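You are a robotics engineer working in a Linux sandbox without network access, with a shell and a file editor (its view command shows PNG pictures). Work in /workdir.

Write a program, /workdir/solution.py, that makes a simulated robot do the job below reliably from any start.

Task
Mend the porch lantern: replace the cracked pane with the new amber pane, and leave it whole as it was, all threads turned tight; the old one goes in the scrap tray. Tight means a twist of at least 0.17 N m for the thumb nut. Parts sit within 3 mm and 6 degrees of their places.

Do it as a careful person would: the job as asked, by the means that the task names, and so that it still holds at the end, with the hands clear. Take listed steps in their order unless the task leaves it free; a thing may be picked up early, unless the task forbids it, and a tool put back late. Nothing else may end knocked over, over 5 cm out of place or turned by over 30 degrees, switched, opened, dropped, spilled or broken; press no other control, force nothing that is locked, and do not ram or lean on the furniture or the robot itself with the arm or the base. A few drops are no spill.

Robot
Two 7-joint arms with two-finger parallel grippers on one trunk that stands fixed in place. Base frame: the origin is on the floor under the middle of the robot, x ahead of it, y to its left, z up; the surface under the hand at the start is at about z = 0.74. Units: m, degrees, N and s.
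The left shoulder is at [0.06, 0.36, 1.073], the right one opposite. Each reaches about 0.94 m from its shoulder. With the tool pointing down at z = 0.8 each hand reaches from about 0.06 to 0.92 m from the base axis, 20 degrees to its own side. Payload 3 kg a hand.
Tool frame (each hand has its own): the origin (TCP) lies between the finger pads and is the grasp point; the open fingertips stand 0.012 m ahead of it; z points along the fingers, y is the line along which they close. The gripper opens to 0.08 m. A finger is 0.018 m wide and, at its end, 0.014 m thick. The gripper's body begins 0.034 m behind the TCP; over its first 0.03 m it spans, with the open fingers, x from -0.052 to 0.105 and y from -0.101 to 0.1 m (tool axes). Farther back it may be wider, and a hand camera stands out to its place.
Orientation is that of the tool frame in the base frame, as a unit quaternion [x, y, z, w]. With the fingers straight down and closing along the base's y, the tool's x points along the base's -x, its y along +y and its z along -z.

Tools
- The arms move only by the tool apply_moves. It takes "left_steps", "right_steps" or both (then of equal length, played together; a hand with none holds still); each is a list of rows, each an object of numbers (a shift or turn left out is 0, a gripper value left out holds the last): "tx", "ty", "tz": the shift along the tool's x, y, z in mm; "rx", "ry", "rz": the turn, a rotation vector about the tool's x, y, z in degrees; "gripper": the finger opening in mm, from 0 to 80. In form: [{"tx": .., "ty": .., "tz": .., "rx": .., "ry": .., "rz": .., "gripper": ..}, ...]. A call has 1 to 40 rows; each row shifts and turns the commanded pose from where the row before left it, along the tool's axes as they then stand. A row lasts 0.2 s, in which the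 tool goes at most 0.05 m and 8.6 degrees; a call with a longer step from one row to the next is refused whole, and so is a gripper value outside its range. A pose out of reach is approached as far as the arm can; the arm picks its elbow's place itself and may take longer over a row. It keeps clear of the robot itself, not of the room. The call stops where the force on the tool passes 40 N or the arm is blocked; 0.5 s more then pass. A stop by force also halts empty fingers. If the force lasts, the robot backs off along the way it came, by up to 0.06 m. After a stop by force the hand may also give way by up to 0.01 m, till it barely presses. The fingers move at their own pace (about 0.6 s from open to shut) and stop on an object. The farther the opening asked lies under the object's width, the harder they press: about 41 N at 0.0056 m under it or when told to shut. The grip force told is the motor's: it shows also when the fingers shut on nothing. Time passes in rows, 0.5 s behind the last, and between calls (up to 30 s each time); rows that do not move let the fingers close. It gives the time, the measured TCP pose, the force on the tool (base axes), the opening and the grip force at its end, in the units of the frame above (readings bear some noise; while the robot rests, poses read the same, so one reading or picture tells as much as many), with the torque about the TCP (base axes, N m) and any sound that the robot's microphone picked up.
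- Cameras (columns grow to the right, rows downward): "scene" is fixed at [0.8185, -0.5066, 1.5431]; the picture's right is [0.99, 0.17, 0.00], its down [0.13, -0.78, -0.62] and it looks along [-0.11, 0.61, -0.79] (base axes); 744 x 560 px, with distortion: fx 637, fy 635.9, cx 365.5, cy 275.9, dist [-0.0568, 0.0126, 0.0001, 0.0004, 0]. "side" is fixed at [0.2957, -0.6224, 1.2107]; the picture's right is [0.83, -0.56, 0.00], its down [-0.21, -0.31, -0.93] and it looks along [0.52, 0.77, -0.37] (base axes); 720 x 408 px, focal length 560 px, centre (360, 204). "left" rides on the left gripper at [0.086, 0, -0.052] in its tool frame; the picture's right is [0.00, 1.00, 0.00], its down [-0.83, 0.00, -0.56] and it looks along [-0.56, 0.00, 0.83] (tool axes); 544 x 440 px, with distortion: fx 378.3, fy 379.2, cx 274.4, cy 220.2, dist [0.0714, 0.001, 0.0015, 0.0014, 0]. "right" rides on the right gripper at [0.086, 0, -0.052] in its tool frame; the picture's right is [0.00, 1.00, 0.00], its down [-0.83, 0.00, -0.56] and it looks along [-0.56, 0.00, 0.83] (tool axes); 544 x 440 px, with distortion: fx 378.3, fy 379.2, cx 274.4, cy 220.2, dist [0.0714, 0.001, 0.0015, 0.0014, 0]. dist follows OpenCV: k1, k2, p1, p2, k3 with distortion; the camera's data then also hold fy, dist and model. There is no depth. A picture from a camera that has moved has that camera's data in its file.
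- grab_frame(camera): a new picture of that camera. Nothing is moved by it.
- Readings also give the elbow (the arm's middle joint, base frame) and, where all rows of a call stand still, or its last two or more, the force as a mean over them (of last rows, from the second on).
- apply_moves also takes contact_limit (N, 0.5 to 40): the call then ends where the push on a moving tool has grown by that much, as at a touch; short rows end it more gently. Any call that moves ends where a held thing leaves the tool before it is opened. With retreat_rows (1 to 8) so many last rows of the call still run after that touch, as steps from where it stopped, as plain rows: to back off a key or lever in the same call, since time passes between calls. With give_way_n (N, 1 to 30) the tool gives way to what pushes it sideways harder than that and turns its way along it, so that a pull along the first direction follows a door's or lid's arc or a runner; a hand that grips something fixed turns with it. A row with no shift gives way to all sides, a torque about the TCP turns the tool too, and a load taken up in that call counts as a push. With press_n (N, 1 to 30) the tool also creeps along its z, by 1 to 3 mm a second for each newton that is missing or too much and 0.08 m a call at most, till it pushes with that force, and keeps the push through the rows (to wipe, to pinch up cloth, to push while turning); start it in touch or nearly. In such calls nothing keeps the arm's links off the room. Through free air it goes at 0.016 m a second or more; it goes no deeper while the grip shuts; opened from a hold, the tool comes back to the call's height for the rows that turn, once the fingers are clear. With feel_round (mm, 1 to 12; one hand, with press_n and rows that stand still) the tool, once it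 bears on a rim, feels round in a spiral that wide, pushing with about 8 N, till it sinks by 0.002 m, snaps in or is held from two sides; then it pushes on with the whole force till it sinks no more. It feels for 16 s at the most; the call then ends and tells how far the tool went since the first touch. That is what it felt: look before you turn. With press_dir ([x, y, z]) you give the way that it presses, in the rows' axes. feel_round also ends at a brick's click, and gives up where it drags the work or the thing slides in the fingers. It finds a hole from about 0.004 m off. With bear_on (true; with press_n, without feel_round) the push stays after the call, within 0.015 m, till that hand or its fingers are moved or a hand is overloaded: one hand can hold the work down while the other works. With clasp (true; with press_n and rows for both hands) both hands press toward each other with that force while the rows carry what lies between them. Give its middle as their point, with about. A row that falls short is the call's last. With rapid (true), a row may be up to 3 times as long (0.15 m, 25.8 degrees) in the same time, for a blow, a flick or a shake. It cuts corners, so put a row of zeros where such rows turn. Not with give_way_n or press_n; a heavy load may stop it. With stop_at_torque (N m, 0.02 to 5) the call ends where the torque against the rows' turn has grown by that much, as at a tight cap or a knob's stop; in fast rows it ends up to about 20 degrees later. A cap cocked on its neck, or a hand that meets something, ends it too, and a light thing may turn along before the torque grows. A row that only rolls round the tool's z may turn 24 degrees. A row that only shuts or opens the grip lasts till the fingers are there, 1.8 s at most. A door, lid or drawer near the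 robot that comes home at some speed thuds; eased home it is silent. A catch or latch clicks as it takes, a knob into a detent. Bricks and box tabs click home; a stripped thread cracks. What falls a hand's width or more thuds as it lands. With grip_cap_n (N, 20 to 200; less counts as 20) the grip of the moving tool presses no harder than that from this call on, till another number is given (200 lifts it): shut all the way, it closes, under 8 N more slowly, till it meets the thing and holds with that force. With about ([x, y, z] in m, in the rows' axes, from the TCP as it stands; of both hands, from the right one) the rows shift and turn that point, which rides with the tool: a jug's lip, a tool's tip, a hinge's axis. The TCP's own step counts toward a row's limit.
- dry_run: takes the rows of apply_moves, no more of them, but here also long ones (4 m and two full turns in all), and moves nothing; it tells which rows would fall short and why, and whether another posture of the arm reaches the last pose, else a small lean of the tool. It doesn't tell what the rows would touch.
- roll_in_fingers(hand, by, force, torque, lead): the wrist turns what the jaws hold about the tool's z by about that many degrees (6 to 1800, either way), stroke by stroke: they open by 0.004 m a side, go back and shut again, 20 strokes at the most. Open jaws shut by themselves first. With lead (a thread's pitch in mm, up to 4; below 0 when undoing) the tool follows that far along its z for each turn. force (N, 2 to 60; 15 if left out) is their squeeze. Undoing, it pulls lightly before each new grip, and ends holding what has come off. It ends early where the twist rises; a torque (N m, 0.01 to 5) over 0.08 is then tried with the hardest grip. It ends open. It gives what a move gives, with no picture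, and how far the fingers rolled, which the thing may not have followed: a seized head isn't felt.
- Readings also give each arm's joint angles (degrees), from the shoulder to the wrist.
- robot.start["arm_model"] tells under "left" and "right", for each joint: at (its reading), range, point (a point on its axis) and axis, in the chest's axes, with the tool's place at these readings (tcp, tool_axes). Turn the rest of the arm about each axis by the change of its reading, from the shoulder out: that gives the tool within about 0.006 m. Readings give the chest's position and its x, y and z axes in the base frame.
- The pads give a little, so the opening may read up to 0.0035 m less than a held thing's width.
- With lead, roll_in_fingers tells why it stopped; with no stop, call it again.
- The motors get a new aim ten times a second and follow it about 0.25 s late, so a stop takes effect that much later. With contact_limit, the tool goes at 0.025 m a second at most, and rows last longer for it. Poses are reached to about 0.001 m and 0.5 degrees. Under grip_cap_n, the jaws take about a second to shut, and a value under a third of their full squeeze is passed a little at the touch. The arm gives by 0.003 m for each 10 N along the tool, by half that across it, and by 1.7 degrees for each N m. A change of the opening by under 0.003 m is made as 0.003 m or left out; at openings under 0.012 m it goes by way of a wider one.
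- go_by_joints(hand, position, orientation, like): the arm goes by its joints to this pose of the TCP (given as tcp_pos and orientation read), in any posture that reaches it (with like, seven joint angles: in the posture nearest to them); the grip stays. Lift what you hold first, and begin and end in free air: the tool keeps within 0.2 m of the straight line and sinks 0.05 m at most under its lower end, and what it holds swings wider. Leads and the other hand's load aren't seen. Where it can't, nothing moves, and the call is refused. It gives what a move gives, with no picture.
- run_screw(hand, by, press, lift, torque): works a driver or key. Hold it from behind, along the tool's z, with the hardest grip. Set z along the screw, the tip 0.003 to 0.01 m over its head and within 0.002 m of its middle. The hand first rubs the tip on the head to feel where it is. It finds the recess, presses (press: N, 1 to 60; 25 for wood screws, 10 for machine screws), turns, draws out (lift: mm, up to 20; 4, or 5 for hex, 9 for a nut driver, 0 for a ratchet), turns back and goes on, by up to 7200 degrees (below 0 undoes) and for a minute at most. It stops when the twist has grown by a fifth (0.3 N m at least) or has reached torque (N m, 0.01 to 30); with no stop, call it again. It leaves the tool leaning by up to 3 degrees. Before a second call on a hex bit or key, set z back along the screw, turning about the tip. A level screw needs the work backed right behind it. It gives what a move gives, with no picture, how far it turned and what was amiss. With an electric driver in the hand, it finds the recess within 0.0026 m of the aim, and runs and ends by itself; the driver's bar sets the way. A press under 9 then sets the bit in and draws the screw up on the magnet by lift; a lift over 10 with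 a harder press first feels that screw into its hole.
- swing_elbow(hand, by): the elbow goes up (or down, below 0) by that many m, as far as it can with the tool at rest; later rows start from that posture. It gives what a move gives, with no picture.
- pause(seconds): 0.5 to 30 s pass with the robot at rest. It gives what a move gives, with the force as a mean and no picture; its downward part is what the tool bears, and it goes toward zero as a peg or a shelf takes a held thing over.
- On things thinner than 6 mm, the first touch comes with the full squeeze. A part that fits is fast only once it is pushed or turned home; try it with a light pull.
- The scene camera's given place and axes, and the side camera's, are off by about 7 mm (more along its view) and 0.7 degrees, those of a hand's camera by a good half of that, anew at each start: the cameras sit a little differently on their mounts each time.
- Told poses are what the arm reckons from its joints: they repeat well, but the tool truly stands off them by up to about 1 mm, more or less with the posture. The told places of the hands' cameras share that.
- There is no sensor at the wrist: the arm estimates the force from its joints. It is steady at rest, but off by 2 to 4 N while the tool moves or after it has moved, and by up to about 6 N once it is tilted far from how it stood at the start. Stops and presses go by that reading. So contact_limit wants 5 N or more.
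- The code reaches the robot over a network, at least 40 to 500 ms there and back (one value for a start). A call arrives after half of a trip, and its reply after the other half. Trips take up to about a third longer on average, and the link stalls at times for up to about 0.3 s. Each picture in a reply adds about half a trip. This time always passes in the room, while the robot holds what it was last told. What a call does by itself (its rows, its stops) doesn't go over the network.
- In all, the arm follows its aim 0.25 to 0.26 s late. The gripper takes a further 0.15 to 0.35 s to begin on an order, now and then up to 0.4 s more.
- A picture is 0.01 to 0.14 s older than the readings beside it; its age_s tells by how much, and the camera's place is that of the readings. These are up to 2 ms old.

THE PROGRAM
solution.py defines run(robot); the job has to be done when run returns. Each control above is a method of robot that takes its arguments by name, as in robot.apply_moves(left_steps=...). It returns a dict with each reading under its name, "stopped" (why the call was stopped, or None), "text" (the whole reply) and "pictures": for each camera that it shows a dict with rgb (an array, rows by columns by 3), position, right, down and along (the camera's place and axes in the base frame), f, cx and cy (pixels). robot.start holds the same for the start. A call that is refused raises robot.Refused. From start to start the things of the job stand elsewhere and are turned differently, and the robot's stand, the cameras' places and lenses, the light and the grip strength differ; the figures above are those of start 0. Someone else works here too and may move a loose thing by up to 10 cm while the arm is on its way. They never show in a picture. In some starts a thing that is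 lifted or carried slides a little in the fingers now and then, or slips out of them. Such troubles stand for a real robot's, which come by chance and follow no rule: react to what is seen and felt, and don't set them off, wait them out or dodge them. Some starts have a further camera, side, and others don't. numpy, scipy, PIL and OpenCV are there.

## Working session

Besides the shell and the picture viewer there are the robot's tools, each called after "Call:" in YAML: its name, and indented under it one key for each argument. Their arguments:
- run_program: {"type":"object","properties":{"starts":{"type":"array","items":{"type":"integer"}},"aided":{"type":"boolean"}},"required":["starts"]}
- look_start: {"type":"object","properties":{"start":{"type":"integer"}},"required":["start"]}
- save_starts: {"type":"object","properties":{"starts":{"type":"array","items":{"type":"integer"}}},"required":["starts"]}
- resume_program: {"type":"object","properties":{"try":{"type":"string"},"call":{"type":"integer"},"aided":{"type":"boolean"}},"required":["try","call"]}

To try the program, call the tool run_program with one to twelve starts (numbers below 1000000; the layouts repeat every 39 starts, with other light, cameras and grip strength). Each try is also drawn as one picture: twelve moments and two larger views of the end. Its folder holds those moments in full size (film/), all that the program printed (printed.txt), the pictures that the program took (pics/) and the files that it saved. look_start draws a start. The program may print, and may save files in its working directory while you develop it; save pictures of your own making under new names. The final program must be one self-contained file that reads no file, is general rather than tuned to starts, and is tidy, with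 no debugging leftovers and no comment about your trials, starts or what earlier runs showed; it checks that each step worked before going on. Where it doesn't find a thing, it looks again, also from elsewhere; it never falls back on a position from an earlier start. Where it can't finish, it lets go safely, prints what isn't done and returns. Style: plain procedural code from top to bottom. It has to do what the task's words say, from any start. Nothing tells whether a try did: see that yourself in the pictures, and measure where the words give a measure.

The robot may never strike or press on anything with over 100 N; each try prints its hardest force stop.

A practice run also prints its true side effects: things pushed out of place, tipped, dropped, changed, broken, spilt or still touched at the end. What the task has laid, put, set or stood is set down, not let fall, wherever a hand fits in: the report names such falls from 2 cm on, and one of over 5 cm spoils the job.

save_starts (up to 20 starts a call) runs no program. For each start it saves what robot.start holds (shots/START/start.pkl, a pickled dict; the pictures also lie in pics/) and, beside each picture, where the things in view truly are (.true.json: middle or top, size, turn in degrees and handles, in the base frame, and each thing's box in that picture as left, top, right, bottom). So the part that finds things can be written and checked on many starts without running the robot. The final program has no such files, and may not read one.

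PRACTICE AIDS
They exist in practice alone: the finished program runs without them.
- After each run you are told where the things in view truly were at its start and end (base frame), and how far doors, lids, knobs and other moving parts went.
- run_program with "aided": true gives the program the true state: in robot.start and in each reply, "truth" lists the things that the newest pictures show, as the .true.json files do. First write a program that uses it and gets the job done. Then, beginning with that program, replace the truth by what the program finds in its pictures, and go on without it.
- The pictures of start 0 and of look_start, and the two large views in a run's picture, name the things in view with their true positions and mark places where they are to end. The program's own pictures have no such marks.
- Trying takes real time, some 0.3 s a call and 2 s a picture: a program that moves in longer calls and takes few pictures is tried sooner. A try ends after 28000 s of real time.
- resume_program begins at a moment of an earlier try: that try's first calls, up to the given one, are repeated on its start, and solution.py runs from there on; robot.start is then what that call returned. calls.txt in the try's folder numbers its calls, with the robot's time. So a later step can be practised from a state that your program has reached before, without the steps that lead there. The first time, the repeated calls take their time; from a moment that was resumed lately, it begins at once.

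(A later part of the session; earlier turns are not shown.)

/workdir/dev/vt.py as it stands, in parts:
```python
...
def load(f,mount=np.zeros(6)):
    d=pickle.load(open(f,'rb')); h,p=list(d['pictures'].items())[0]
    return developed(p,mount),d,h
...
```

```bash
cd /workdir && sed -n 1,520p src/job.py
```

```text
# Looking and grasping

def picture(hand):
    return developed(state["robot"].grab_frame(camera=hand)["pictures"][hand], state["mounts"].get(hand))


def look(hand, point, yaw, height, angle=28.0):
    """A picture of the point from that height above it, the line of sight at that angle to the vertical."""
    if apart(SHOULDER[hand], point) < NEAR and not holding(hand):
        hand = nearest_hand(point)
    height = max(height, safe_height(hand) + 0.052 - point[2])
    yaw = handy_yaw(hand, point, yaw)
    back = height * np.tan(np.radians(angle)) - 0.086
    travel(hand, point[:3] + (height - 0.052) * UP - back * heading(yaw), yaw)
    return picture(hand)


def seek(hand, see, guess, name, height=0.17):
    """Finds a thing where it is thought to be, else from higher up, from another side and round about."""
    aside = -60 if hand == "left" else 60
    for attempt, (yaw, *by) in enumerate([(0, 0, 0), (0, 0, 0), (aside, 0, 0), (0, -0.18, 0), (0, 0, 0.2), (0, 0, -0.2),
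                                          (0, 0.12, 0), (-aside, 0, 0)]):
        middle = at(guess[:2] + by, *guess[2:])
        first = found = see(look(hand, middle, yaw, 0.36 if attempt else height), middle)
        if found is not None and (attempt or apart(found, middle) > 0.03):
            found = see(look(hand, found, 0, height), found)
        if found is not None and apart(found, first) < 0.025:
            return found
    raise RuntimeError(name + " is not to be seen")


def free_place(hand, wish, radius, shun=None, by=ELBOW_ROOM + 0.01):
    """The nearest place to the wish with bare table round it, within reach and that far from what is to be shunned."""
    for yaw in (0, -60, 60):
        points, clearance = see_clearance(look(hand, at(wish, TABLE), yaw, 0.4, 24), wish)
        x, y = points[..., 0], points[..., 1]
        good = (clearance > radius) & reaches(hand, x, y) & reaches(hand, x - 0.01, y)
        if shun is not None:
            good &= apart((x, y), shun) > by
        if good.any():
            return points[good][np.argmin(apart((x[good], y[good]), wish))][:2]
    raise RuntimeError("there is no free place on the table")


def grasp(hand, see, pose, hold, opening, widths, above):
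    """Takes a last look from just above and grips as hold(pose) says. Gives the thing's pose, or None on a miss."""
    position, yaw, lean = hold(pose)
    along = pointing_down(yaw, lean)[:, 2]
    if travel(hand, position - above * along, yaw, opening):
        return None
    before, pose = pose, see(picture(hand), pose)
    if pose is None or apart(pose, before) > 0.012:
        return None
    position, yaw, lean = hold(pose)
    if settle(hand, position - min(above, 0.04) * along, yaw, lean) and not move(hand, position, yaw, lean, contact_limit=10):
        if widths[0] < grip(hand, 0) < widths[1]:
            return pose
    let_go(hand, opening)
    return None


def set_down(hand, position, yaw, opening):
    """Lowers what is held till it rests on the table, and lets go."""
    if not travel(hand, position + 0.03 * UP, yaw) and holding(hand):
        move(hand, position - 0.006 * UP, yaw, step=0.003, contact_limit=8)
    elif holding(hand):
        shift(hand, (position[2] - 0.006 - tool(hand)[0][2]) * UP, step=0.003, contact_limit=8)
    arrived = holding(hand)
    let_go(hand, opening)
    return arrived


# The lantern as a whole

def find_lantern(hand):
    """The roof looks the same after half a turn, but a lantern that has turned with a nut has left that stud in place."""
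    studs = [stud_place(index, 0) for index in (0, 1)]
    pose = seek(hand, see_roof if state["roofed"] else see_frame, state["lantern"], "the lantern")
    state["lantern"] = at(pose, POST_TOP, pose[3])
    if any(apart(stud_place(1 - index, 0), studs[index]) < 0.02 for index in (0, 1)):
        state["lantern"][3] += 180
    return state["lantern"]


def over_roof(point):
    return np.abs((point - state["lantern"][:3]) @ turn(state["lantern"][3]))[:2].max() < 0.066


def stud_place(index, z):
    return at(state["lantern"][:3] + turn(state["lantern"][3]) @ at(STUDS[index], 0), z)


def pane_place(lantern, z):
    """The pose of the pane to be changed, at that height, with the yaw pointing into the lantern."""
    yaw = lantern[3] + state["side"]
    return at(lantern[:3] - SIDE * heading(yaw), z, yaw)


def calibrate(hand):
    """Finds the error of the hand camera's mount by circling over the lantern."""
    sense = 1 if hand == "right" else -1
    for _ in range(3):
        lantern, views, poses = find_lantern(hand), [], []
        for yaw, rise, aside in ((-45, 0, 0), (0, 0, 0), (90, 0, 0), (180, 0, 0), (90, 0.1, -0.07), (0, 0.1, -0.07)):
            travel(hand, at(lantern, TABLE + 0.245 + rise) + aside * heading(sense * yaw + 45), sense * yaw)
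            view = picture(hand)
            pose, share = match(view, ROOF_WITH_NUTS, lantern, 0.02, 4, max(view["slack"], 0.002))
            if share > 0.55:
                views.append(view)
                poses.append(pose)
        if len(views) > 4:
            mount, pose = solve_mount(views, ROOF_WITH_NUTS, poses)
            if max(apart(fit(mounted(view, mount), ROOF_WITH_NUTS, pose, 0.0002)[0], pose) for view in views) < 0.0012:
                state["mounts"][hand], state["lantern"] = mount, pose
                return
    raise RuntimeError("the " + hand + " camera's pictures do not agree")


def grasp_knob(hand, roof, yaw):
    see = see_askew_roof if len(roof) > 4 else lambda *where: see_roof(*where, 0.002)
    return grasp(hand, see, roof, lambda pose: (pose[:3] + KNOB * axes_of(pose)[:, 2], yaw, UPRIGHT), 64, (0.03, 0.038), 0.05)


def grasp_wall(quarter, opening):
    """Pinches the top of a pane of the open lantern with the right hand: the one to be changed, or so many degrees on."""
    def hold(lantern):
        pane = pane_place(lantern + (0, 0, 0, quarter), SEAT + PANE_H - 0.018)
        return pane[:3], handy_yaw("right", pane, pane[3] + 90, 180), UPRIGHT

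    return grasp("right", see_frame, state["lantern"], hold, opening, (0.001, 0.005), 0.1) is not None


def move_lantern(goal, exactly=False):
    """Turns the lantern by its knob and then carries it just over the table, or slides it if no nut holds the roof.

    The jaws close along the way, so that it cannot swing over in them if its foot drags.
    """
    hand = min(SHOULDER, key=lambda name: max(apart(SHOULDER[name], goal), apart(SHOULDER[name], state["lantern"])))
    lift = 0.007 if any(state["screwed"]) else 0.0
    for attempt in range(8):
        lantern = find_lantern(hand)
        swing, slack = wrap(goal[3] - lantern[3]), 0.4 if exactly and attempt < 5 else 1.0
        if apart(lantern, goal) < 0.003 * slack and abs(swing) < 2.5 * slack:
            return
        place, yaw = lantern, mid_yaw(hand, lantern) - swing / 2
        if abs(swing) < 25:
            place, yaw = goal, wrap(bearing(lantern, goal) + 90, yaw, 180)
        if grasp_knob(hand, lantern, yaw) is not None:
            height = tool(hand)[0][2] + lift
            if not shift(hand, lift * UP, step=0.004):
                settle(hand, at(place, height), yaw + swing, within=0.001, step=0.012)
            shift(hand, -lift * UP, step=0.002, contact_limit=10)
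            here, yaw_now, _ = tool(hand)
            state["lantern"] = at(here, POST_TOP, lantern[3] + yaw_now - yaw)
            let_go(hand, 64)
    raise RuntimeError("the lantern could not be moved")


def draw_lantern_from(thing, quarters):
    """Draws the open lantern by one of those walls away from the dropped thing that leans on it or lies too near."""
    lantern = find_lantern("right")
    for quarter in sorted(quarters, key=lambda yaw: abs(wrap(lantern[3] + state["side"] + yaw - bearing(lantern, thing)))):
        inward = heading(lantern[3] + state["side"] + quarter)
        way = 0.1 * (inward if (thing[:3] - lantern[:3]) @ inward < -0.03 else -inward)
        if apart(thing, lantern) < 0.24 and apart(lantern[:3] + way, state["work"]) < 0.155:
            if grasp_wall(quarter, 24):
                shift("right", way, step=0.006)
                state["lantern"] = lantern + at(way, 0, 0)
                let_go("right", 24)
            return
    raise RuntimeError("a dropped part stands where it cannot be laid flat")


def keep_lantern_near(hand):
    lantern, work = find_lantern(hand), state["work"]
    if apart(lantern, work) > 0.05 or abs(wrap(lantern[3] - work[3])) > 40:
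        move_lantern(work)


def inspect_pane(hand):
    """A picture from outside of the pane to be changed, and its share of dark lines, or None if it is gone."""
    pane = pane_place(find_lantern(hand), SEAT + PANE_H / 2)
    view = look(hand, pane[:3] + 0.015 * UP, pane[3], 0.22, 38)
    return view, see_cracks(view, pane[:3] - PANE_T / 2 * heading(pane[3]), heading(pane[3] + 90), UP)


def looks_cracked(hand):
    cracks = inspect_pane(hand)[1]
    return cracks is not None and cracks > CRACKED


def bring_lantern_near():
    rest("right")
    rest("left")
    hand = nearest_hand(find_lantern("left"))
    calibrate(hand)
    home = state["home"] = state["lantern"]
    wish = home[0] - 0.235, np.clip(home[1] - 0.02, -0.05, 0.1)
    state["work"] = at(free_place(hand, wish, 0.095), POST_TOP, home[3])
    move_lantern(state["work"])
    calibrate("right")
    calibrate("left")


def find_cracked_pane():
    """Finds the cracked side and turns it to the middle of the table, where a pane that slips is safest."""
    facing = wrap(state["lantern"][3], 0, 90) - state["lantern"][3]
    for side in facing + np.array([0, -90, 90, 180] * 2):
        state["side"] = side
        if looks_cracked("right" if 45 < wrap(state["lantern"][3] + side) < 135 else "left"):
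            state["work"][3] = 180 - side
            move_lantern(state["work"])
            return
    raise RuntimeError("no pane looks cracked")


def put_lantern_back():
    home = state["home"]
    hand = nearest_hand(home)
    points, clearance = see_clearance(look(hand, at(home, TABLE), 0, 0.4, 24), home)
    if clearance[len(points) // 2, len(points) // 2] < 0.065:
        home = at(free_place(hand, home, 0.07), *home[2:])
    move_lantern(home, exactly=True)


# The thumb nuts

def stroke_ends(place):
    middle = mid_yaw("left", place)
    return middle - STROKE / 2, middle + STROKE / 2


def grasp_nut_on_stud(index, top, yaw):
    """Grips the nut on that stud, whose top is at that height. Gives where the grip is."""
    height = max(NUT_GRIP, top + 0.002)
    for _ in range(3):
        nut = grasp("left", see_nut, at(stud_place(index, top), top, 0),
                    lambda pose: (at(pose, height), yaw, UPRIGHT), 34, (0.02, 0.025), 0.05)
        if nut is not None:
            return at(nut, height)
        find_lantern("left")
    raise RuntimeError("a nut could not be gripped on its stud")


def lantern_turn():
    """Lets go of the nut and sees by how much the lantern has turned along with it."""
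    before = state["lantern"][3]
    let_go("left", 31)
    return wrap(find_lantern("left")[3] - before)


def regrip_nut(place, yaw):
    grip("left", 31)
    spin("left", yaw - tool("left")[1])
    move("left", place, yaw)
    if grip("left", 0) < 0.008:
        raise RuntimeError("the fingers have lost the nut on its stud")


def run_nut(place, degrees):
    """Turns the gripped nut on its thread in quick strokes, anticlockwise if degrees is above 0."""
    sense, left = np.sign(degrees), abs(degrees)
    start = stroke_ends(place)[0 if sense > 0 else 1]
    for _ in range(int(left / STROKE) + 6):
        if abs(tool("left")[1] - start) > 10:
            regrip_nut(place, start)
        if sense < 0:
            shift("left", -0.002 * UP)
        first = tool("left")[1]
        spin("left", sense * min(left, STROKE), stop_at_torque=0.3)
        done = abs(tool("left")[1] - first)
        left -= done
        place = at(place, np.clip(place[2] + sense * done * 2e-6, NUT_GRIP, NUT_GRIP + 0.002))
        if left < 10:
            return place
    raise RuntimeError("a nut binds on its thread")


def raise_nut(stud):
    """Lifts the gripped nut till the stud shows bare. If it does not, lowers the nut again and gives False."""
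    here = tool("left")[0]
    shift("left", 0.024 * UP, step=0.004)
    if not holding("left") or see_stud(picture("left"), stud) is not None:
        return True
    move("left", here, step=0.003)
    return not holding("left")


def lift_nut_off(place):
    """Turns the gripped nut off the last of its thread under a light pull."""
    for _ in range(4):
        regrip_nut(place, stroke_ends(place)[0])
        shift("left", 0.0016 * UP)
        play("left", [{"rz": -8, "tz": -0.04}] * (STROKE // 8))
        if raise_nut(place):
            return
    raise RuntimeError("a nut will not come off its stud")


def unscrew(index):
    """Leaves the nut from that stud in the fingers, unless it slips out."""
    start = stroke_ends(stud_place(index, 0))[0]
    for rate in (4, 8, 24):
        grasp_nut_on_stud(index, NUT_TOP, start)
        shift("left", -0.003 * UP)
        spin("left", 60, rate)
        loosened = 60 - lantern_turn()
        if loosened > 30:
            break
    else:
        raise RuntimeError("a nut will not come loose")
    place = run_nut(grasp_nut_on_stud(index, NUT_TOP, start), THREAD - loosened - LAST_TURN)
    lift_nut_off(place)
    state["screwed"][index] = False


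def parking_place(lantern):
    x, y = state["work"][:2]
    return free_place("left", (x - 0.01, min(y + 0.24, 0.31)), 0.055, lantern)


def park_nut(hand, place, yaw=0.0):
    """False if the nut slips out on the way."""
    arrived = holding(hand) and set_down(hand, at(place, TABLE + 0.015), yaw, 40)
    state["nut"] = tool(hand)[0][:2]
    return arrived


def nuts_on_roof():
    """The nuts that lie loose on the roof."""
    lantern = find_lantern("left")
    fixed = [stud_place(index, 0) for index in (0, 1) if state["screwed"][index]]
    return [nut for yaw in (0, -90, -180) for nut in see_nuts_on(look("left", lantern, yaw, 0.22, 20), ROOF_TOP)
            if over_roof(nut) and all(apart(nut, stud) > 0.015 for stud in fixed)]


def grasp_loose_nut(hand, nut, height, yaw, opening):
    def see(view, guess):
        return min(see_nuts_on(view, nut[2] - 0.009), key=lambda found: apart(found, guess), default=None)

    return grasp(hand, see, nut, lambda found: (at(found, height), yaw, UPRIGHT), opening, (0.012, 0.029), 0.06)


def sits_on_stud(index):
    """True if a nut stands upright at the top of that stud's thread."""
    top = at(stud_place(index, 0), LOOSE_NUT_TOP, 0)
    nut = see_nut(look("left", top, -90, 0.12), top)
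    return nut is not None and apart(nut, top) < 0.004


def clear_roof():
    """Moves any nut that has dropped on the roof, or back on its stud, to the table."""
    for aside, rise in zip((0, 180, 25, -25, 0) * 2, (0, 0.0025) * 5):
        nuts = nuts_on_roof()
        if not nuts:
            return
        nut, place = nuts[0], parking_place(state["lantern"])
        index = int(apart(stud_place(1, 0), nut) < apart(stud_place(0, 0), nut))
        stud, yaw = stud_place(index, 0), handy_yaw("left", nut, bearing(nut, state["lantern"]) + aside)
        if apart(stud, nut) < 0.011 and sits_on_stud(index):
            lift_nut_off(run_nut(grasp_nut_on_stud(index, LOOSE_NUT_TOP, stroke_ends(stud)[1]), -LAST_TURN))
        elif grasp_loose_nut("left", nut, NUT_GRIP + rise, yaw, 40) is not None:
            if apart(stud, tool("left")[0]) < 0.007 and not raise_nut(stud):
                let_go("left", 40)
        park_nut("left", place)
    raise RuntimeError("a dropped nut could not be taken off the roof")


def take_nuts_off():
    for index in (0, 1):
        keep_lantern_near("left")
        place = parking_place(state["lantern"])
        unscrew(index)
        if not park_nut("left", place):
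            clear_roof()
        state["parked"].append(state["nut"])


def find_nut():
    """A nut on the table, looked for where it was last and then all round the lantern, or None."""
    lantern = state["lantern"]
    views = [(place, 0) for place in [state["nut"]] + state["parked"]]
    for distances in ((0.13, 0.13, 0.13, 0.13), (0.33, 0.28, 0.33, 0.22)):
        views += [(lantern[:3] - distance * heading(yaw), yaw) for yaw, distance in zip((-90, 0, 90, 180), distances)]
    for place, yaw in views:
        view = look("left" if place[1] > -0.1 else "right", at(place, TABLE), yaw, 0.36, 18)
        for nut in sorted(see_nuts_on(view, TABLE), key=lambda nut: apart(nut, place)):
            sight = on_level(view, project(view, nut), ROOF_TOP)
            if not over_roof(sight) and nut[0] < state["home"][0] + 0.12 and 0.06 < apart(nut, lantern) < 0.55:
                return nut
    return None


def roll_nut(nut, yaw, pinch):
    """Grips the nut across with the hand leaning one way and sets it down leaning the other way.

    The pinch is where the nut's middle lies in the tool's frame.
    """
    for angle, opening in ((-33.0, 0), (48.0, 38)):
        lean = np.array([0, angle, 0])
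        over = at(nut[:2] - (pointing_down(yaw, lean) @ pinch)[:2], TABLE + 0.034)
        settle("left", over, yaw, lean)
        move("left", at(over, TABLE + 0.016), yaw, lean, contact_limit=6)
        grip("left", opening)
        shift("left", 0.018 * UP)


def turn_nut_over(flat):
    """Takes the gripped nut to a roomy place and rolls it off its rim, or first on to its rim if it lies flat."""
    place = free_place("left", state["work"][:2] + (-0.02, 0.36), 0.125, state["lantern"], 0.3)
    yaw = bearing(SHOULDER["left"], place) + 90
    if park_nut("left", place, yaw):
        if flat:
            roll_nut(place, yaw, (0.006, 0, 0.0096))
        roll_nut(place, yaw, (-0.003, 0, 0.007))


def centre_nut():
    """Grips the nut on the table anew from another side. True if it is then upright and centred in the fingers."""
    here, flat = tool("left")[0], reading("left", "gripper_width") > 0.019
    let_go("left", 36, 0.06)
    upright = see_nut(picture("left"), at(here, TABLE + 0.014, 0)) is not None
    move("left", here, contact_limit=10)
    for swing in (90, -90):
        spin("left", swing)
        if grip("left", 0) > 0.019:
            if not upright:
                turn_nut_over(flat and swing > 0)
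            return upright
        grip("left", 36)
    let_go("left", 44)
    return False


def fetch_nut():
    """Leaves a nut in the left hand. One that lies awkwardly or out of reach is first put somewhere handier."""
    work, missed = state["work"], 0
    for _ in range(16):
        nut = find_nut()
        if nut is None:
            clear_roof()
            nut = find_nut()
        if nut is None:
            raise RuntimeError("a nut is not to be seen")
        state["nut"] = nut[:2]
        if apart(nut, state["lantern"]) < ELBOW_ROOM:
            away = nut + (ELBOW_ROOM + 0.03) * heading(bearing(nut, state["lantern"]))
            move_lantern(at(free_place(nearest_hand(away), away[:2], 0.09, nut), *work[2:]))
        hand = "left" if reaches("left", *nut[:2]) and nut[1] > -0.28 else "right"
        displaced, facing = apart(state["lantern"], work) > 0.06, bearing(nut, state["lantern"])
        if hand == "right" or missed or displaced and apart(nut, work) < ELBOW_ROOM + 0.005:
            place = parking_place(work) if hand == "left" else free_place("left", work[:2] - (0.1, 0.18), 0.04, work)
            yaw = handy_yaw(hand, nut, facing + (0, 45, 0, 90, -22, 22, -67, 67)[missed % 8])
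            missed = missed + 1 if grasp_loose_nut(hand, nut, TABLE + 0.015, yaw, 44) is None else 0
            if not missed and not park_nut(hand, place):
                clear_roof()
        elif displaced:
            move_lantern(work)
        elif grasp_loose_nut(hand, nut, TABLE + 0.015, handy_yaw(hand, nut, facing, span=105) - 45, 44) is None:
            missed = 1
        elif centre_nut():
            return
    raise RuntimeError("a nut could not be picked up")


def start_nut(index):
    """Sets a nut on that stud and gives it its first turn. True if it then sits there."""
    fetch_nut()
    start = stroke_ends(stud_place(index, 0))[1]
    stud = None
    for _ in range(3):
        guess = stud_place(index, STUD_TOP)
        travel("left", at(guess, OVER_LANTERN), start)
        stud = see_stud(picture("left"), guess)
        if stud is not None or not holding("left"):
            break
        find_lantern("left")
    if stud is None and holding("left"):
        raise RuntimeError("a stud is not to be seen")
    if not holding("left") or not settle("left", at(stud, STUD_TOP + 0.024), start, within=0.0005) or not holding("left"):
        park_nut("left", state["nut"])
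        return False
    move("left", at(stud, STUD_TOP + 0.006), start, contact_limit=8)
    if holding("left") and tool("left")[0][2] > STUD_TOP + 0.0135:
        feel_round("left", 3)
    if holding("left"):
        shift("left", -0.002 * UP)
        spin("left", -90, 6)
    state["nut"] = stud[:2]
    if abs(lantern_turn()) > 20:
        raise RuntimeError("a nut has jammed on its stud")
    return sits_on_stud(index)


def tighten(index):
    """Screws the nut down till two strokes have been firm: the lantern turns along, or the wrist feels a strong twist.

    The hand bears on the nut, since the lantern's own weight lets it turn at barely the twist asked for.
    """
    start, firm = stroke_ends(stud_place(index, 0))[1], 0
    run_nut(grasp_nut_on_stud(index, LOOSE_NUT_TOP, start), -(THREAD - 90 - 120))
    lantern_turn()
    for _ in range(16):
        grasp_nut_on_stud(index, NUT_TOP, start - 90)
        shift("left", -0.0035 * UP)
        spin("left", -30 if firm else -50, 3)
        twist = reading("left", "ft_torque")[2]
        firm += lantern_turn() < -8 or twist > 0.33
        if firm == 2:
            top = at(stud_place(index, 0), NUT_TOP, 0)
            nut = see_nut(look("left", top, -90, 0.12), top, 0.0029)
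            return nut is not None and nut[2] < NUT_TOP + 0.0015
    return False


def put_nuts_on():
    for index in (1, 0):
        for _ in range(8):
```

```bash
cd /workdir && sed -n 520,1000p src/job.py
```

```text
        for _ in range(8):
            keep_lantern_near("left")
            if start_nut(index):
                break
            clear_roof()
        else:
            raise RuntimeError("a nut would not go on its stud")
        if not tighten(index):
            raise RuntimeError("a nut would not go tight on the roof")
        state["screwed"][index] = True


# The roof

def find_roof():
    """The roof on the lantern, seated or not, or on the table."""
    roof, lantern = state["roof"], state["lantern"]
    if apart(roof, lantern) < 0.13:
        found = see_loose_roof(look("right", lantern, 0, 0.2), at(lantern, POST_TOP + 0.006, roof[3]), 0.006)
        if found is not None:
            return found
    guess = at(roof, TABLE, roof[3])
    found = see_loose_roof(look("right", guess, 0, 0.36), guess)
    guess = guess if found is None else at(found, TABLE, found[3])
    if apart(guess, lantern) < 0.165:
        draw_lantern_from(guess, (0, 90, 180, 270))
    return seek("right", see_loose_roof, guess, "the roof")


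def turn_roof_over(roof, place):
    """Pinches the high edge of the upturned roof, stands it aslant on the opposite edge and lets it sink with its knob up."""
    hand, sides = nearest_hand(roof), [axes_of(roof) @ heading(yaw) for yaw in (0, 90, 180, 270)]
    edge = roof[:3] + ROOF_W / 2 * max(sides, key=lambda side: side[2])
    if apart(edge, state["lantern"]) < ELBOW_ROOM:
        draw_lantern_from(edge, (0, 90, 180, 270))
        return
    yaw = handy_yaw(hand, edge, bearing(roof, edge) + 90, 180)
    lean = np.array([15 * np.sign(heading(yaw + 90) @ (edge - roof[:3])), 0, 0])
    hold = edge + 0.01 * pointing_down(yaw, lean)[:, 2], yaw, lean
    if grasp(hand, lambda view, pose: pose, roof, lambda pose: hold, 50, (0.002, 0.03), 0.07) is None:
        return
    shift(hand, 0.07 * UP, step=0.006)
    yaw = handy_yaw(hand, place, bearing(place, state["lantern"]))
    if holding(hand) and not travel(hand, at(place, LOW_WITH_PANE), yaw):
        move(hand, at(place, TABLE + 0.11), yaw, -3 * lean)
        shift(hand, -0.04 * UP, contact_limit=8)
    state["roof"] = at(tool(hand)[0], TABLE, yaw)
    grip(hand, 40)
    shift(hand, -0.04 * pointing_down(*tool(hand)[1:])[:, 2], step=0.004)


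def park_roof(place):
    for _ in range(9):
        roof = state["roof"] = find_roof()
        on_table = roof[2] < TABLE + 0.06
        if on_table and len(roof) == 4 and apart(roof, place) < 0.02:
            return
        if axes_of(roof)[2, 2] < 0:
            turn_roof_over(roof, place)
            continue
        hand = nearest_hand(roof) if on_table else "right"
        outward = handy_yaw(hand, place, bearing(place, state["lantern"]))
        yaw = handy_yaw(hand, roof, bearing(roof, state["lantern"])) if on_table else outward
        if grasp_knob(hand, roof, yaw) is not None:
            if shift(hand, 0.02 * UP, step=0.005) and not holding(hand):
                let_go(hand, 64)
                continue
            set_down(hand, at(place, TABLE + KNOB), outward, 64)
            state["roof"] = at(tool(hand)[0], TABLE, roof[3] + tool(hand)[1] - yaw)
    raise RuntimeError("the roof could not be set aside")


def roof_place():
    return free_place("right", state["work"][:2] + (-0.08, -0.185), 0.08, state["lantern"])


def take_roof_off():
    keep_lantern_near("right")
    state["roof"], state["roofed"] = state["lantern"], False
    park_roof(roof_place())


def roof_is_seated(roof):
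    if len(roof) > 4 or abs(roof[2] - POST_TOP) > 0.002 or apart(roof, state["lantern"]) > 0.012:
        return False
    state["lantern"] = at(roof, POST_TOP, wrap(roof[3], state["lantern"][3], 180))
    for index in (0, 1):
        stud = stud_place(index, STUD_TOP)
        if see_stud(look("right", stud, 90, 0.12, 20), stud) is None:
            return False
    return True


def put_roof_on():
    for _ in range(12):
        roof = state["roof"] = find_roof()
        if roof_is_seated(roof):
            state["roofed"] = True
            return
        if len(roof) > 4 or roof[2] > TABLE + 0.01:
            park_roof(roof_place())
            continue
        hand = nearest_hand(roof)
        lantern = find_lantern(hand)
        first = handy_yaw(hand, roof, bearing(roof, lantern))
        roof = grasp_knob(hand, roof, first)
        if roof is None:
            continue
        twist = roof[3] - first
        as_it_was = abs(wrap(lantern[3] - twist - mid_yaw(hand, lantern))) < 140
        travel(hand, at(lantern, OVER_LANTERN), handy_yaw(hand, lantern, lantern[3] - twist, 360 if as_it_was else 180))
        here, yaw, _ = tool(hand)
        state["roof"] = at(here, POST_TOP, yaw + twist)
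        if holding(hand):
            gripped = at(here, here[2] - KNOB, yaw + twist)
            held = see_held_roof(picture(hand), gripped)
            held = gripped if held is None else held
            goal = lantern[:3] + here - held[:3]
            yaw += wrap(lantern[3] - held[3], 0, 180)
            if settle(hand, goal + 0.018 * UP, yaw, within=0.0005):
                move(hand, goal - 0.004 * UP, yaw, contact_limit=8)
                if holding(hand) and tool(hand)[0][2] > goal[2] + 0.004:
                    feel_round(hand, 4)
        if holding(hand) and tool(hand)[0][2] > goal[2] + 0.016:
            shift(hand, -0.04 * UP, contact_limit=8)
        let_go(hand, 64)
    raise RuntimeError("the roof would not go on")


# A pane that has slipped out of the fingers

def find_loose_pane(guess, cracked):
    """The middle and axes of the cracked or the whole pane outside the lantern, on which two looks agree."""
    lantern = state["lantern"]
    walls = [lantern + (0, 0, 0, state["side"] + yaw) for yaw in (-90, 0, 90)]
    views = [(guess, -90), (guess, 90)] + [(lantern[:3] + distance * heading(angle), yaw) for distance, angle, yaw in (
        (0.1, 0, 180), (0.25, 0, 0), (0.34, -50, 0), (0.25, 60, 0), (0.13, 180, 0), (0.2, -90, 90), (0.14, 90, -90))]
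    for place, yaw in views:
        view = look(nearest_hand(place), at(place, TABLE), yaw, 0.36, 18)
        panes = [(pane, least) for least in WARMTHS for pane in see_loose_panes(view, walls, least)]
        for pane, least in sorted(panes, key=lambda pair: apart(pair[0], guess) + pair[1] / 10):
            normal = rotation(pane[3:])[:, 2]
            facing = bearing(normal * np.sign(normal @ (view["position"] - pane[:3])), (0, 0))
            if abs(normal[2]) > 0.8:
                facing = bearing(pane, lantern) if apart(pane, lantern) < 0.22 else 0
            view = look(nearest_hand(pane), pane, facing, 0.25)
            for seen in see_loose_panes(view, walls, least):
                axes = rotation(seen[3:])
                cracks = see_cracks(view, seen[:3], axes[:, 0], axes[:, 1], 0.36)
                if np.linalg.norm((seen - pane)[:3]) < 0.015 and cracks is not None and (cracks > CRACKED / 3) == cracked:
                    return seen[:3], axes
    raise RuntimeError("the dropped pane is not to be seen")


def slide_pane(start, goal, yaw, swing=0.0, opening=70):
    """Presses the spread fingertips on the pane at the start and draws it to the goal."""
    hand = nearest_hand((start[:2] + goal[:2]) / 2)
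    yaw = handy_yaw(hand, start, yaw)
    if not travel(hand, at(start, TABLE + 0.075), yaw, opening):
        move(hand, at(start, TABLE + 0.008), yaw, contact_limit=6)
        last = mid_yaw(hand, goal) + np.clip(yaw + swing - mid_yaw(hand, goal), -155, 155)
        move(hand, at(goal, tool(hand)[0][2]), last, step=0.008, press_n=8)
    shift(hand, 0.03 * UP)


def slide_pane_on(pane, spot):
    """Draws the flat pane one stretch on its way round the lantern to the spot, turning it. Gives where it should be then."""
    lantern, lane = state["lantern"][:3], spot[:3] + (0.1, 0.075, 0)
    distance, swing = apart(pane, lantern), wrap(spot[3] - pane[3], 0, 180)
    angle = wrap(bearing(lantern, pane), 0 if pane[1] < state["roof"][1] else 80)
    start, yaw = pane[:3], angle + 180
    if apart(pane, lane) < 0.14 and abs(swing) < 25:
        goal = spot
    elif apart(pane, lane) < 0.03:
        goal = lane + (0.03, 0.1, 0)
    elif angle < -45:
        goal = lane
    elif distance > 0.24:
        goal, yaw, swing = lantern + 0.215 * heading(max(angle - 10, -20)), angle, 0.0
    else:
        next_angle = max(angle - 40, -52)
        goal, swing = lantern + 0.165 * heading(next_angle), next_angle - angle
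        start = lantern + max(distance, 0.135) * heading(angle)
    slide_pane(start, goal[:2] + start[:2] - pane[:2], yaw, swing, 70 if apart(start, pane) < 0.005 else 24)
    return goal


def scoop_pane(pane):
    """Grips the pane by the end that hangs over the table's edge and holds it upright. Gives its foot in the tool's frame."""
    inward, yaw, level = heading(wrap(pane[3], 90, 180)), wrap(pane[3] - 90, 0, 180), np.array([-90.0, 0, 0])
    end = at(pane, TABLE + 0.0025) - (PANE_H / 2 - 0.022) * inward
    travel("right", end - 0.05 * inward + 0.2 * UP, yaw, 30)
    move("right", end - 0.05 * inward + 0.13 * UP, yaw, level)
    if not move("right", end - 0.05 * inward, yaw, level, contact_limit=10) and settle("right", end - 0.045 * inward, yaw, level):
        move("right", end, yaw, level, contact_limit=8)
        if not 0.001 < grip("right", 0) < 0.005:
            grip("right", 30)
            shift("right", -0.05 * inward)
    shift("right", 0.02 * UP, step=0.005)
    inside = at(end + (0.11, 0.18, 0), LOW_WITH_PANE)
    move("right", inside if holding("right") else at(tool("right")[0], LOW_WITH_PANE), yaw)
    move("right", inside, yaw)
    return np.array([0, 0, PANE_H - 0.022])


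def pick_up_pane(guess, cracked):
    """Takes up the dropped pane with the right hand. It is too wide for the jaws, so it is slid over the table's edge first.

    Gives its foot in the tool's frame, or None if it is the cracked one and could be slid into the tray.
    """
    spot = at(state["home"][:2] - (0.25, 0.4), TABLE, 80)
    view = look("right", spot[:3] - (0.05, 0, 0), -90, 0.27, 15)
    spot[1] = see_table_edge(view, spot[:3] - (0.05, 0, 0)) + PANE_H / 2 - 0.042
    pane = None
    for _ in range(16):
        if pane is None:
            guess, axes = find_loose_pane(guess, cracked)
            normal = axes[:, 2] * np.sign(axes[2, 2])
            downhill, tray = bearing((0, 0), normal), state["tray"]
            if cracked and apart(guess, tray) < 0.065:
                lead, swing = 0.012 * heading(downhill), wrap(tray[3] - bearing((0, 0), axes[:, 1]), 0, 180)
                slide_pane(guess + lead, tray[:3] + lead, wrap(downhill, 0, 180), swing, 40)
                return None
            if normal[2] < 0.75:
                draw_lantern_from(guess, (180,))
                continue
            by_roof = apart(guess, state["roof"]) < 0.12
            if by_roof or guess[2] > TABLE + 0.006:
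                away = bearing(state["roof"], guess) if by_roof else downhill
                if guess[1] > state["home"][1] + 0.13 and away > 0:
                    away = 170  # sideways off the stand, since other things stand behind it
                goal = np.maximum(guess + (0.08 if by_roof else 0.11) * heading(away), spot[:3] + (-0.16, 0, 0))
                slide_pane(guess + 0.02 * heading(away), goal, away + 180, opening=40)
                if by_roof:
                    continue
                guess = goal
        elif apart(pane, spot) < 0.007 and abs(wrap(pane[3] - spot[3], 0, 180)) < 9:
            return scoop_pane(pane)
        else:
            guess = slide_pane_on(pane, spot)
        facing = bearing(guess, state["lantern"]) if apart(guess, state["lantern"]) < 0.22 else 0
        pane = see_flat_pane(look(nearest_hand(guess), at(guess, TABLE), facing, 0.25, 20), guess)
    raise RuntimeError("the dropped pane could not be picked up")


# The panes

def before_opening(distance, z):
    """The point that far outside the empty slots, and the yaw along them."""
    slot = pane_place(state["lantern"], z)
    return slot[:3] - distance * heading(slot[3]), slot[3] - 90


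def carry_pane(hand, goal, yaw):
    """Takes the pane, if it is still held, straight to the goal, or else over the lantern if that is in the way."""
    way, yaw = np.linspace(tool(hand)[0], goal, 30), handy_yaw(hand, goal, yaw, 180)
    if holding(hand) and np.any((apart(way.T, state["lantern"]) < 0.115) & (way[:, 2] < OVER_WITH_PANE - 0.02)):
        travel(hand, goal, yaw)
    elif holding(hand):
        move(hand, goal, yaw, step=0.03)


def held_pane(hand, foot):
    """The middle of the held pane's lower edge in the tool's frame; foot is where it was at the grip."""
    position, yaw, _ = tool(hand)
    for aside in (0.0, 0.03, -0.03, 0.06):
        if aside and holding(hand):
            move(hand, position + aside * heading(0), yaw)
        here, yaw_now, lean = tool(hand)
        sight = see_pane_tip(picture(hand), here, pointing_down(yaw_now, lean)) if holding(hand) else None
        if sight is not None:
            camera, way = sight
            corner = camera + way * (foot[0] + PANE_W / 2 - camera[0]) / way[0]
            if not corner[2] > foot[2] + 0.006:
                corner = camera + way * (foot[2] - camera[2]) / way[2]
            return corner - (PANE_W / 2, 0, 0)
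    return None


def lay_in_tray(hand, tray, length):
    """Stands the held pane on the tray's floor and lets it sink back on one finger till it lies flat."""
    ahead = heading(wrap(tray[3], 0, 180))
    yaw, lean = handy_yaw(hand, tray, tray[3] + 90, 180), np.array([15.0, 0, 0])
    if pointing_down(yaw, lean)[:, 2] @ ahead < 0:
        lean = -lean
    along = pointing_down(yaw, lean)[:, 2]
    across = np.cos(np.radians(15)) * ahead + np.sin(np.radians(15)) * UP
    foot = at(tray, TABLE + 0.004) + 0.067 * ahead
    for rise, options in ((0.04, {"step": 0.02}), (-0.006, {"contact_limit": 8})):
        if holding(hand):
            move(hand, foot - length * along + rise * UP, yaw, lean, **options)
    if not holding(hand):
        return
    grip(hand, 14)
    move(hand, foot - 0.098 * along, yaw, lean, step=0.006)
    grip(hand, 70)
    for slope in np.radians([40, 50, 60, 70, 78]):
        top = foot + PANE_H * (np.cos(slope) * UP - np.sin(slope) * ahead)
        move(hand, top + 0.033 * across + 0.006 * along, yaw, lean, step=0.006)
    shift(hand, -0.008 * ahead, step=0.002)
    shift(hand, 0.08 * UP)


def lies_in_tray(hand):
    view = look(hand, state["tray"], 0, 0.28)
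    tray = state["tray"] = match(view, TRAY_RIM, state["tray"], 0.06, 20)[0]
    floor = patch(view, tray[:3] + 0.006 * UP, heading(tray[3]), heading(tray[3] + 90), (0.077, 0.062), 0.002)[0]
    rim = sample(view, project(view, placed(box(0.157, 0.127, 0.025, 0), tray)[None, :, :3]))
    return warm_share(floor) > 0.38 and warm_share(rim) < 0.05


def fetch_pane(lost_at, cracked):
    """Draws the pane out of the lantern's opening with the right hand, or else picks it up where it has dropped.

    Gives the middle of its lower edge in the tool's frame.
    """
    for opening in (36, 70, 70):
        if inspect_pane("right")[1] is None:
            break
        if grasp_wall(0, opening):
            shift("right", (OVER_WITH_PANE - tool("right")[0][2]) * UP, step=0.008)
            carry_pane("right", *before_opening(0.085, OVER_WITH_PANE))
            return np.array([0, 0, PANE_H - 0.018])
    return pick_up_pane(lost_at, cracked)


def scrap_old_pane():
    hand, lost_at = "right", state["lantern"]
    state["tray"] = seek(hand, see_tray, at(state["home"][:2] + (0.02, -0.22), TABLE, 0), "the scrap tray")
    if not looks_cracked(hand):
        raise RuntimeError("the cracked pane is not where it was")
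    for _ in range(7):
        foot, tray = fetch_pane(lost_at, True), state["tray"]
        for before in (0.14, 0.0):
            carry_pane(hand, at(tray[:3] - before * heading(wrap(tray[3], 0, 180)), LOW_WITH_PANE), tray[3] + 90)
        if holding(hand):
            seen = see_tray(picture(hand), tray)
            tray = state["tray"] = seek(hand, see_tray, tray, "the scrap tray") if seen is None else seen
            seen = held_pane(hand, foot)
            lay_in_tray(hand, tray, foot[2] + 0.01 if seen is None else seen[2])
        lost_at = tool(hand)[0]
        let_go(hand, 70)
        if lies_in_tray(hand):
            return
    raise RuntimeError("the cracked pane is not in the tray")


def take_new_pane():
    """Draws the new pane out of its stand. Gives the middle of its lower edge in the tool's frame."""
    def hold(pane):
        yaw = wrap(pane[3], 0, 180)
        lean = np.array([pane[4] * np.sign(heading(yaw) @ heading(pane[3])), 0, 0])
        return pane[:3] + 0.024 * pointing_down(yaw, lean)[:, 2], yaw, lean

    for _ in range(5):
        pane = state["new pane"] = seek("left", see_new_pane, state["new pane"], "the new pane", 0.23)
        pane = grasp("left", see_new_pane, pane, hold, 30, (0.001, 0.005), 0.075)
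        if pane is not None:
            position, yaw, lean = tool("left")
            axes = pointing_down(yaw, lean)
            foot = (pane[:3] - position) @ axes + (0, 0, PANE_H)
            shift("left", -0.06 * axes[:, 2], step=0.008)
            return foot
    raise RuntimeError("the new pane could not be taken from its stand")


def regrip_pane(hand, length):
    """Stands the held pane on the table to set it straight, and grips it anew. Gives its foot in the tool's frame."""
    lantern = state["lantern"]
    place = free_place(hand, lantern[:2] + (0.2, -0.05 if hand == "right" else 0), 0.05, lantern)
    yaw = handy_yaw(hand, place, bearing(lantern, place) + 90, 180)
    if not travel(hand, at(place, TABLE + length + 0.03), yaw):
        move(hand, at(place, TABLE + length - 0.008), yaw, contact_limit=8)
    if holding(hand):
        grip(hand, 13)
        settle(hand, at(place, TABLE + PANE_H - 0.024), yaw)
        grip(hand, 0)
        length = tool(hand)[0][2] - TABLE
        shift(hand, 0.04 * UP)
    return np.array([np.nan, 0, length])


def lower_into_slots(hand, foot):
    """Lines the held pane up with its slots and lowers it to its seat. False if it catches on the way."""
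    for height, descend in ((STUD_TOP + 0.03, False), (POST_TOP + 0.005, True)):
        for checked in (False, True):
            slot = pane_place(state["lantern"], height)
            yaw = handy_yaw(hand, slot, slot[3] - 90, 180)
            goal = slot[:3] - pointing_down(yaw) @ foot
            if descend and not checked and move(hand, goal, yaw, contact_limit=7):
                return False
            if not settle(hand, goal, yaw, within=0.0004) or not holding(hand):
                return False
            if not checked:
                seen = see_frame(picture(hand), state["lantern"])
                if seen is None or apart(seen, state["lantern"]) > 0.008:
                    return False
                state["lantern"] = seen
    shift(hand, -0.007 * UP, step=0.002)
    wiggle = [(0, 1), (0, -1), (0, -1), (0, 1), (1, 1), (0, -1), (0, -1), (-1, 0), (-1, 0), (0, 1), (0, 1), (1, -1)]
    play(hand, [{"tx": along, "ty": 1.6 * across} for along, across in wiggle])
    if shift(hand, -0.012 * UP, contact_limit=7):
        return False
    shift(hand, (max(SEAT + foot[2] - 0.002, STUD_TOP - 0.032) - tool(hand)[0][2]) * UP, contact_limit=12)
    return True


def retake_wedged_pane(hand):
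    """Grips anew a pane that has slipped and sticks up out of its slots. False if there is none."""
    slot = pane_place(state["lantern"], POST_TOP + 0.035)
    if apart(tool(hand)[0], slot) > 0.06:
        return False
    let_go(hand, 44, OVER_WITH_PANE + 0.01 - tool(hand)[0][2])
    if see_cracks(look(hand, slot, slot[3] + 180, 0.22), slot[:3], heading(slot[3] + 90), UP) is None:
        return False
    yaw = handy_yaw(hand, slot, slot[3] - 90, 180)
    travel(hand, at(slot, OVER_WITH_PANE), yaw)
    move(hand, at(slot, STUD_TOP + 0.015), yaw, contact_limit=6)
    return 0.001 < grip(hand, 0) < 0.005


def pane_is_seated(hand):
    view, cracks = inspect_pane(hand)
    top = pane_place(state["lantern"], SEAT + PANE_H) + (0, 0, 0, 90)
    seen = see_pane_top(view, [top])
    return cracks is not None and seen is not None and abs((seen - top)[:3] @ heading(top[3] + 90)) < 0.002


def fit_new_pane():
    state["new pane"] = at(state["home"][:2] + (0, 0.16), TABLE + 0.127, 0)
    find_lantern("left")
    hand, foot, catches = "left", take_new_pane(), 0
    for _ in range(12):
        carry_pane(hand, *before_opening(0.085, OVER_WITH_PANE))
        seen, aside = held_pane(hand, foot), (0, 0.0013, -0.0013)[catches % 3]
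        lowered = seen is not None and lower_into_slots(hand, seen + (aside, 0, 0))
        if not lowered and (holding(hand) or retake_wedged_pane(hand)):
            catches += 1
            shift(hand, (OVER_WITH_PANE - tool(hand)[0][2]) * UP, step=0.008)
            find_lantern(hand)
            foot = regrip_pane(hand, foot[2] if seen is None else seen[2])
            continue
        lost_at = tool(hand)[0]
        let_go(hand, 24)
        if pane_is_seated(hand):
            return
        stand = state["new pane"]
        if apart(lost_at, stand) < 0.05 and see_new_pane(look("left", stand, 0, 0.23), stand) is not None:
            hand, foot = "left", take_new_pane()
        else:
            hand, foot = "right", fetch_pane(lost_at, False)
    raise RuntimeError("the new pane would not go into its slots")


# The job

def withdraw():
    """Sets down whatever is still held and takes both hands clear."""
    for hand in sorted(REST, key=lambda name: name != state["working"]):
        if holding(hand):
            shift(hand, (TABLE + 0.012 - tool(hand)[0][2]) * UP, contact_limit=8)
            let_go(hand, reading(hand, "gripper_width") * 1000 + 12)
        rest(hand)


def run(robot):
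    state.clear()
    state.update(robot=robot, now=robot.start, mounts={}, shut={"left": False, "right": False}, working=None,
                 lantern=at(AHEAD, POST_TOP, 0), roofed=True, screwed=[True, True], parked=[])
    steps = [bring_lantern_near, find_cracked_pane, take_nuts_off, take_roof_off, scrap_old_pane,
             fit_new_pane, put_roof_on, put_nuts_on, put_lantern_back]
    try:
        while steps:
            steps[0]()
            steps.pop(0)
        print("The lantern is mended.")
    except Exception as trouble:
        print(f"Stopped, as {trouble}. Not done:", ", ".join(step.__name__.replace("_", " ") for step in steps))
    withdraw()
```

```bash
cd /workdir && cat > /tmp/a.py <<'E'
import pickle,numpy as np
rows=pickle.load(open('/tmp/eo0.pkl','rb'))+pickle.load(open('/tmp/eo1.pkl','rb'))
np.set_printoptions(precision=3,suppress=True,linewidth=200)
T=np.array([r[3:] for r in rows if r[1]]); print('true',len(T)); print(np.percentile(T,[0,1,5,50,95,100],axis=0))
print('not near'); 
seen=set()
for r in rows:
    if not r[2]:
        k=(r[0],round(r[3],2),round(r[4],2))
        if k in seen: continue
        seen.add(k)
        if r[5]>0.2 or r[4]>0.6: print(r[0][5:40],np.array(r[3:]))
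print('true failing colour')
for r in rows:
    if r[1] and not (r[5]>0.435 and r[6]>0.43): print(r[0][5:40],np.array(r[3:]))
E
python /tmp/a.py | head -70; grep -n "new pane\|stand" runs/103_start244/printed.txt | head; grep "see_new_pane" runs/103_start244/log.txt | head -20
```

```text
true 88
[[0.658 0.4   0.431 0.477 0.   ]
 [0.673 0.625 0.45  0.482 0.   ]
 [0.702 0.734 0.506 0.486 0.   ]
 [0.969 0.907 0.569 0.51  0.004]
 [0.991 1.    0.712 0.545 0.094]
 [1.    1.    0.741 0.86  0.12 ]]
not near
096_start214/065_take_new_pane.pkl [0.726 0.6   0.587 0.501 0.004]
096_start220/066_take_new_pane.pkl [0.726 0.52  0.668 0.525 0.   ]
096_start220/120_put_lantern_back.p [0.814 0.46  0.553 0.472 0.049]
096_start220/120_put_lantern_back.p [0.787 0.533 0.454 0.501 0.066]
096_start222/110_put_lantern_back.p [0.623 0.4   0.241 0.544 0.216]
099_start220/063_take_new_pane.pkl [0.719 0.62  0.006 0.307 0.122]
099_start220/063_take_new_pane.pkl [0.649 0.64  0.008 0.252 0.122]
099_start220/116_put_lantern_back.p [0.764 0.5   0.455 0.502 0.066]
099_start220/116_put_lantern_back.p [0.734 0.5   0.451 0.504 0.066]
099_start220/116_put_lantern_back.p [0.724 0.585 0.45  0.502 0.066]
096_start223/061_take_new_pane.pkl [0.73  0.633 0.063 0.292 0.173]
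096_start223/061_take_new_pane.pkl [0.684 0.64  0.013 0.462 0.127]
096_start223/061_take_new_pane.pkl [0.706 0.633 0.064 0.292 0.174]
096_start223/112_put_lantern_back.p [0.622 0.58  0.472 0.507 0.178]
099_start226/065_take_new_pane.pkl [0.725 0.54  0.631 0.5   0.003]
103_start236/063_take_new_pane.pkl [0.632 0.62  0.027 0.452 0.127]
103_start242/120_put_lantern_back.p [1.    0.476 0.392 0.564 0.236]
103_start244/061_take_new_pane.pkl [0.684 0.66  0.045 0.469 0.127]
103_start244/064_take_new_pane.pkl [0.772 0.56  0.386 0.978 0.002]
103_start244/065_take_new_pane.pkl [0.763 0.8   0.449 0.634 0.001]
103_start244/065_take_new_pane.pkl [0.675 0.667 0.434 0.63  0.   ]
103_start244/065_take_new_pane.pkl [0.649 0.533 0.431 0.633 0.   ]
103_start244/066_take_new_pane.pkl [0.702 0.62  0.041 0.474 0.123]
103_start244/066_take_new_pane.pkl [0.737 0.78  0.384 0.927 0.003]
true failing colour
103_start244/066_take_new_pane.pkl [0.754 0.4   0.431 0.86  0.003]
1:Stopped, as the new pane could not be taken from its stand. Not done: fit new pane, put roof on, put nuts on, put lantern back
  see_new_pane #61 None
  see_new_pane #62 None
  see_new_pane #63 [0.8263 0.2585 0.8670 1.1465 -2.6]
  see_new_pane #64 [0.8049 0.2600 0.8670 1.2473 -0.8840]
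  see_new_pane #65 [0.8272 0.2566 0.8670 1.6479 -3.0]
  see_new_pane #66 None
  see_new_pane #67 None
  see_new_pane #68 [0.8269 0.2579 0.8670 1.3427 -2.6]
  see_new_pane #69 [0.8271 0.2576 0.8670 -0.1058 -2.4]
  see_new_pane #70 [0.8144 0.2561 0.8670 1.3624 -3.0]
  see_new_pane #71 None
  see_new_pane #72 [0.8258 0.2575 0.8670 0.0579 -2.7]
  see_new_pane #73 None
  see_new_pane #74 [0.8277 0.2587 0.8670 1.5414 -2.7]
  see_new_pane #75 [0.8268 0.2573 0.8670 -0.2570 -2.4]
  see_new_pane #76 [0.8083 0.2560 0.8670 1.5832 -3.1]
  see_new_pane #77 None
  see_new_pane #78 [0.8254 0.2597 0.8670 -2.4 -1.6190]
  see_new_pane #79 [0.8188 0.2570 0.8670 1.6560 -2.8]
  see_new_pane #80 [0.8032 0.2559 0.8670 1.3615 -3.0]
```

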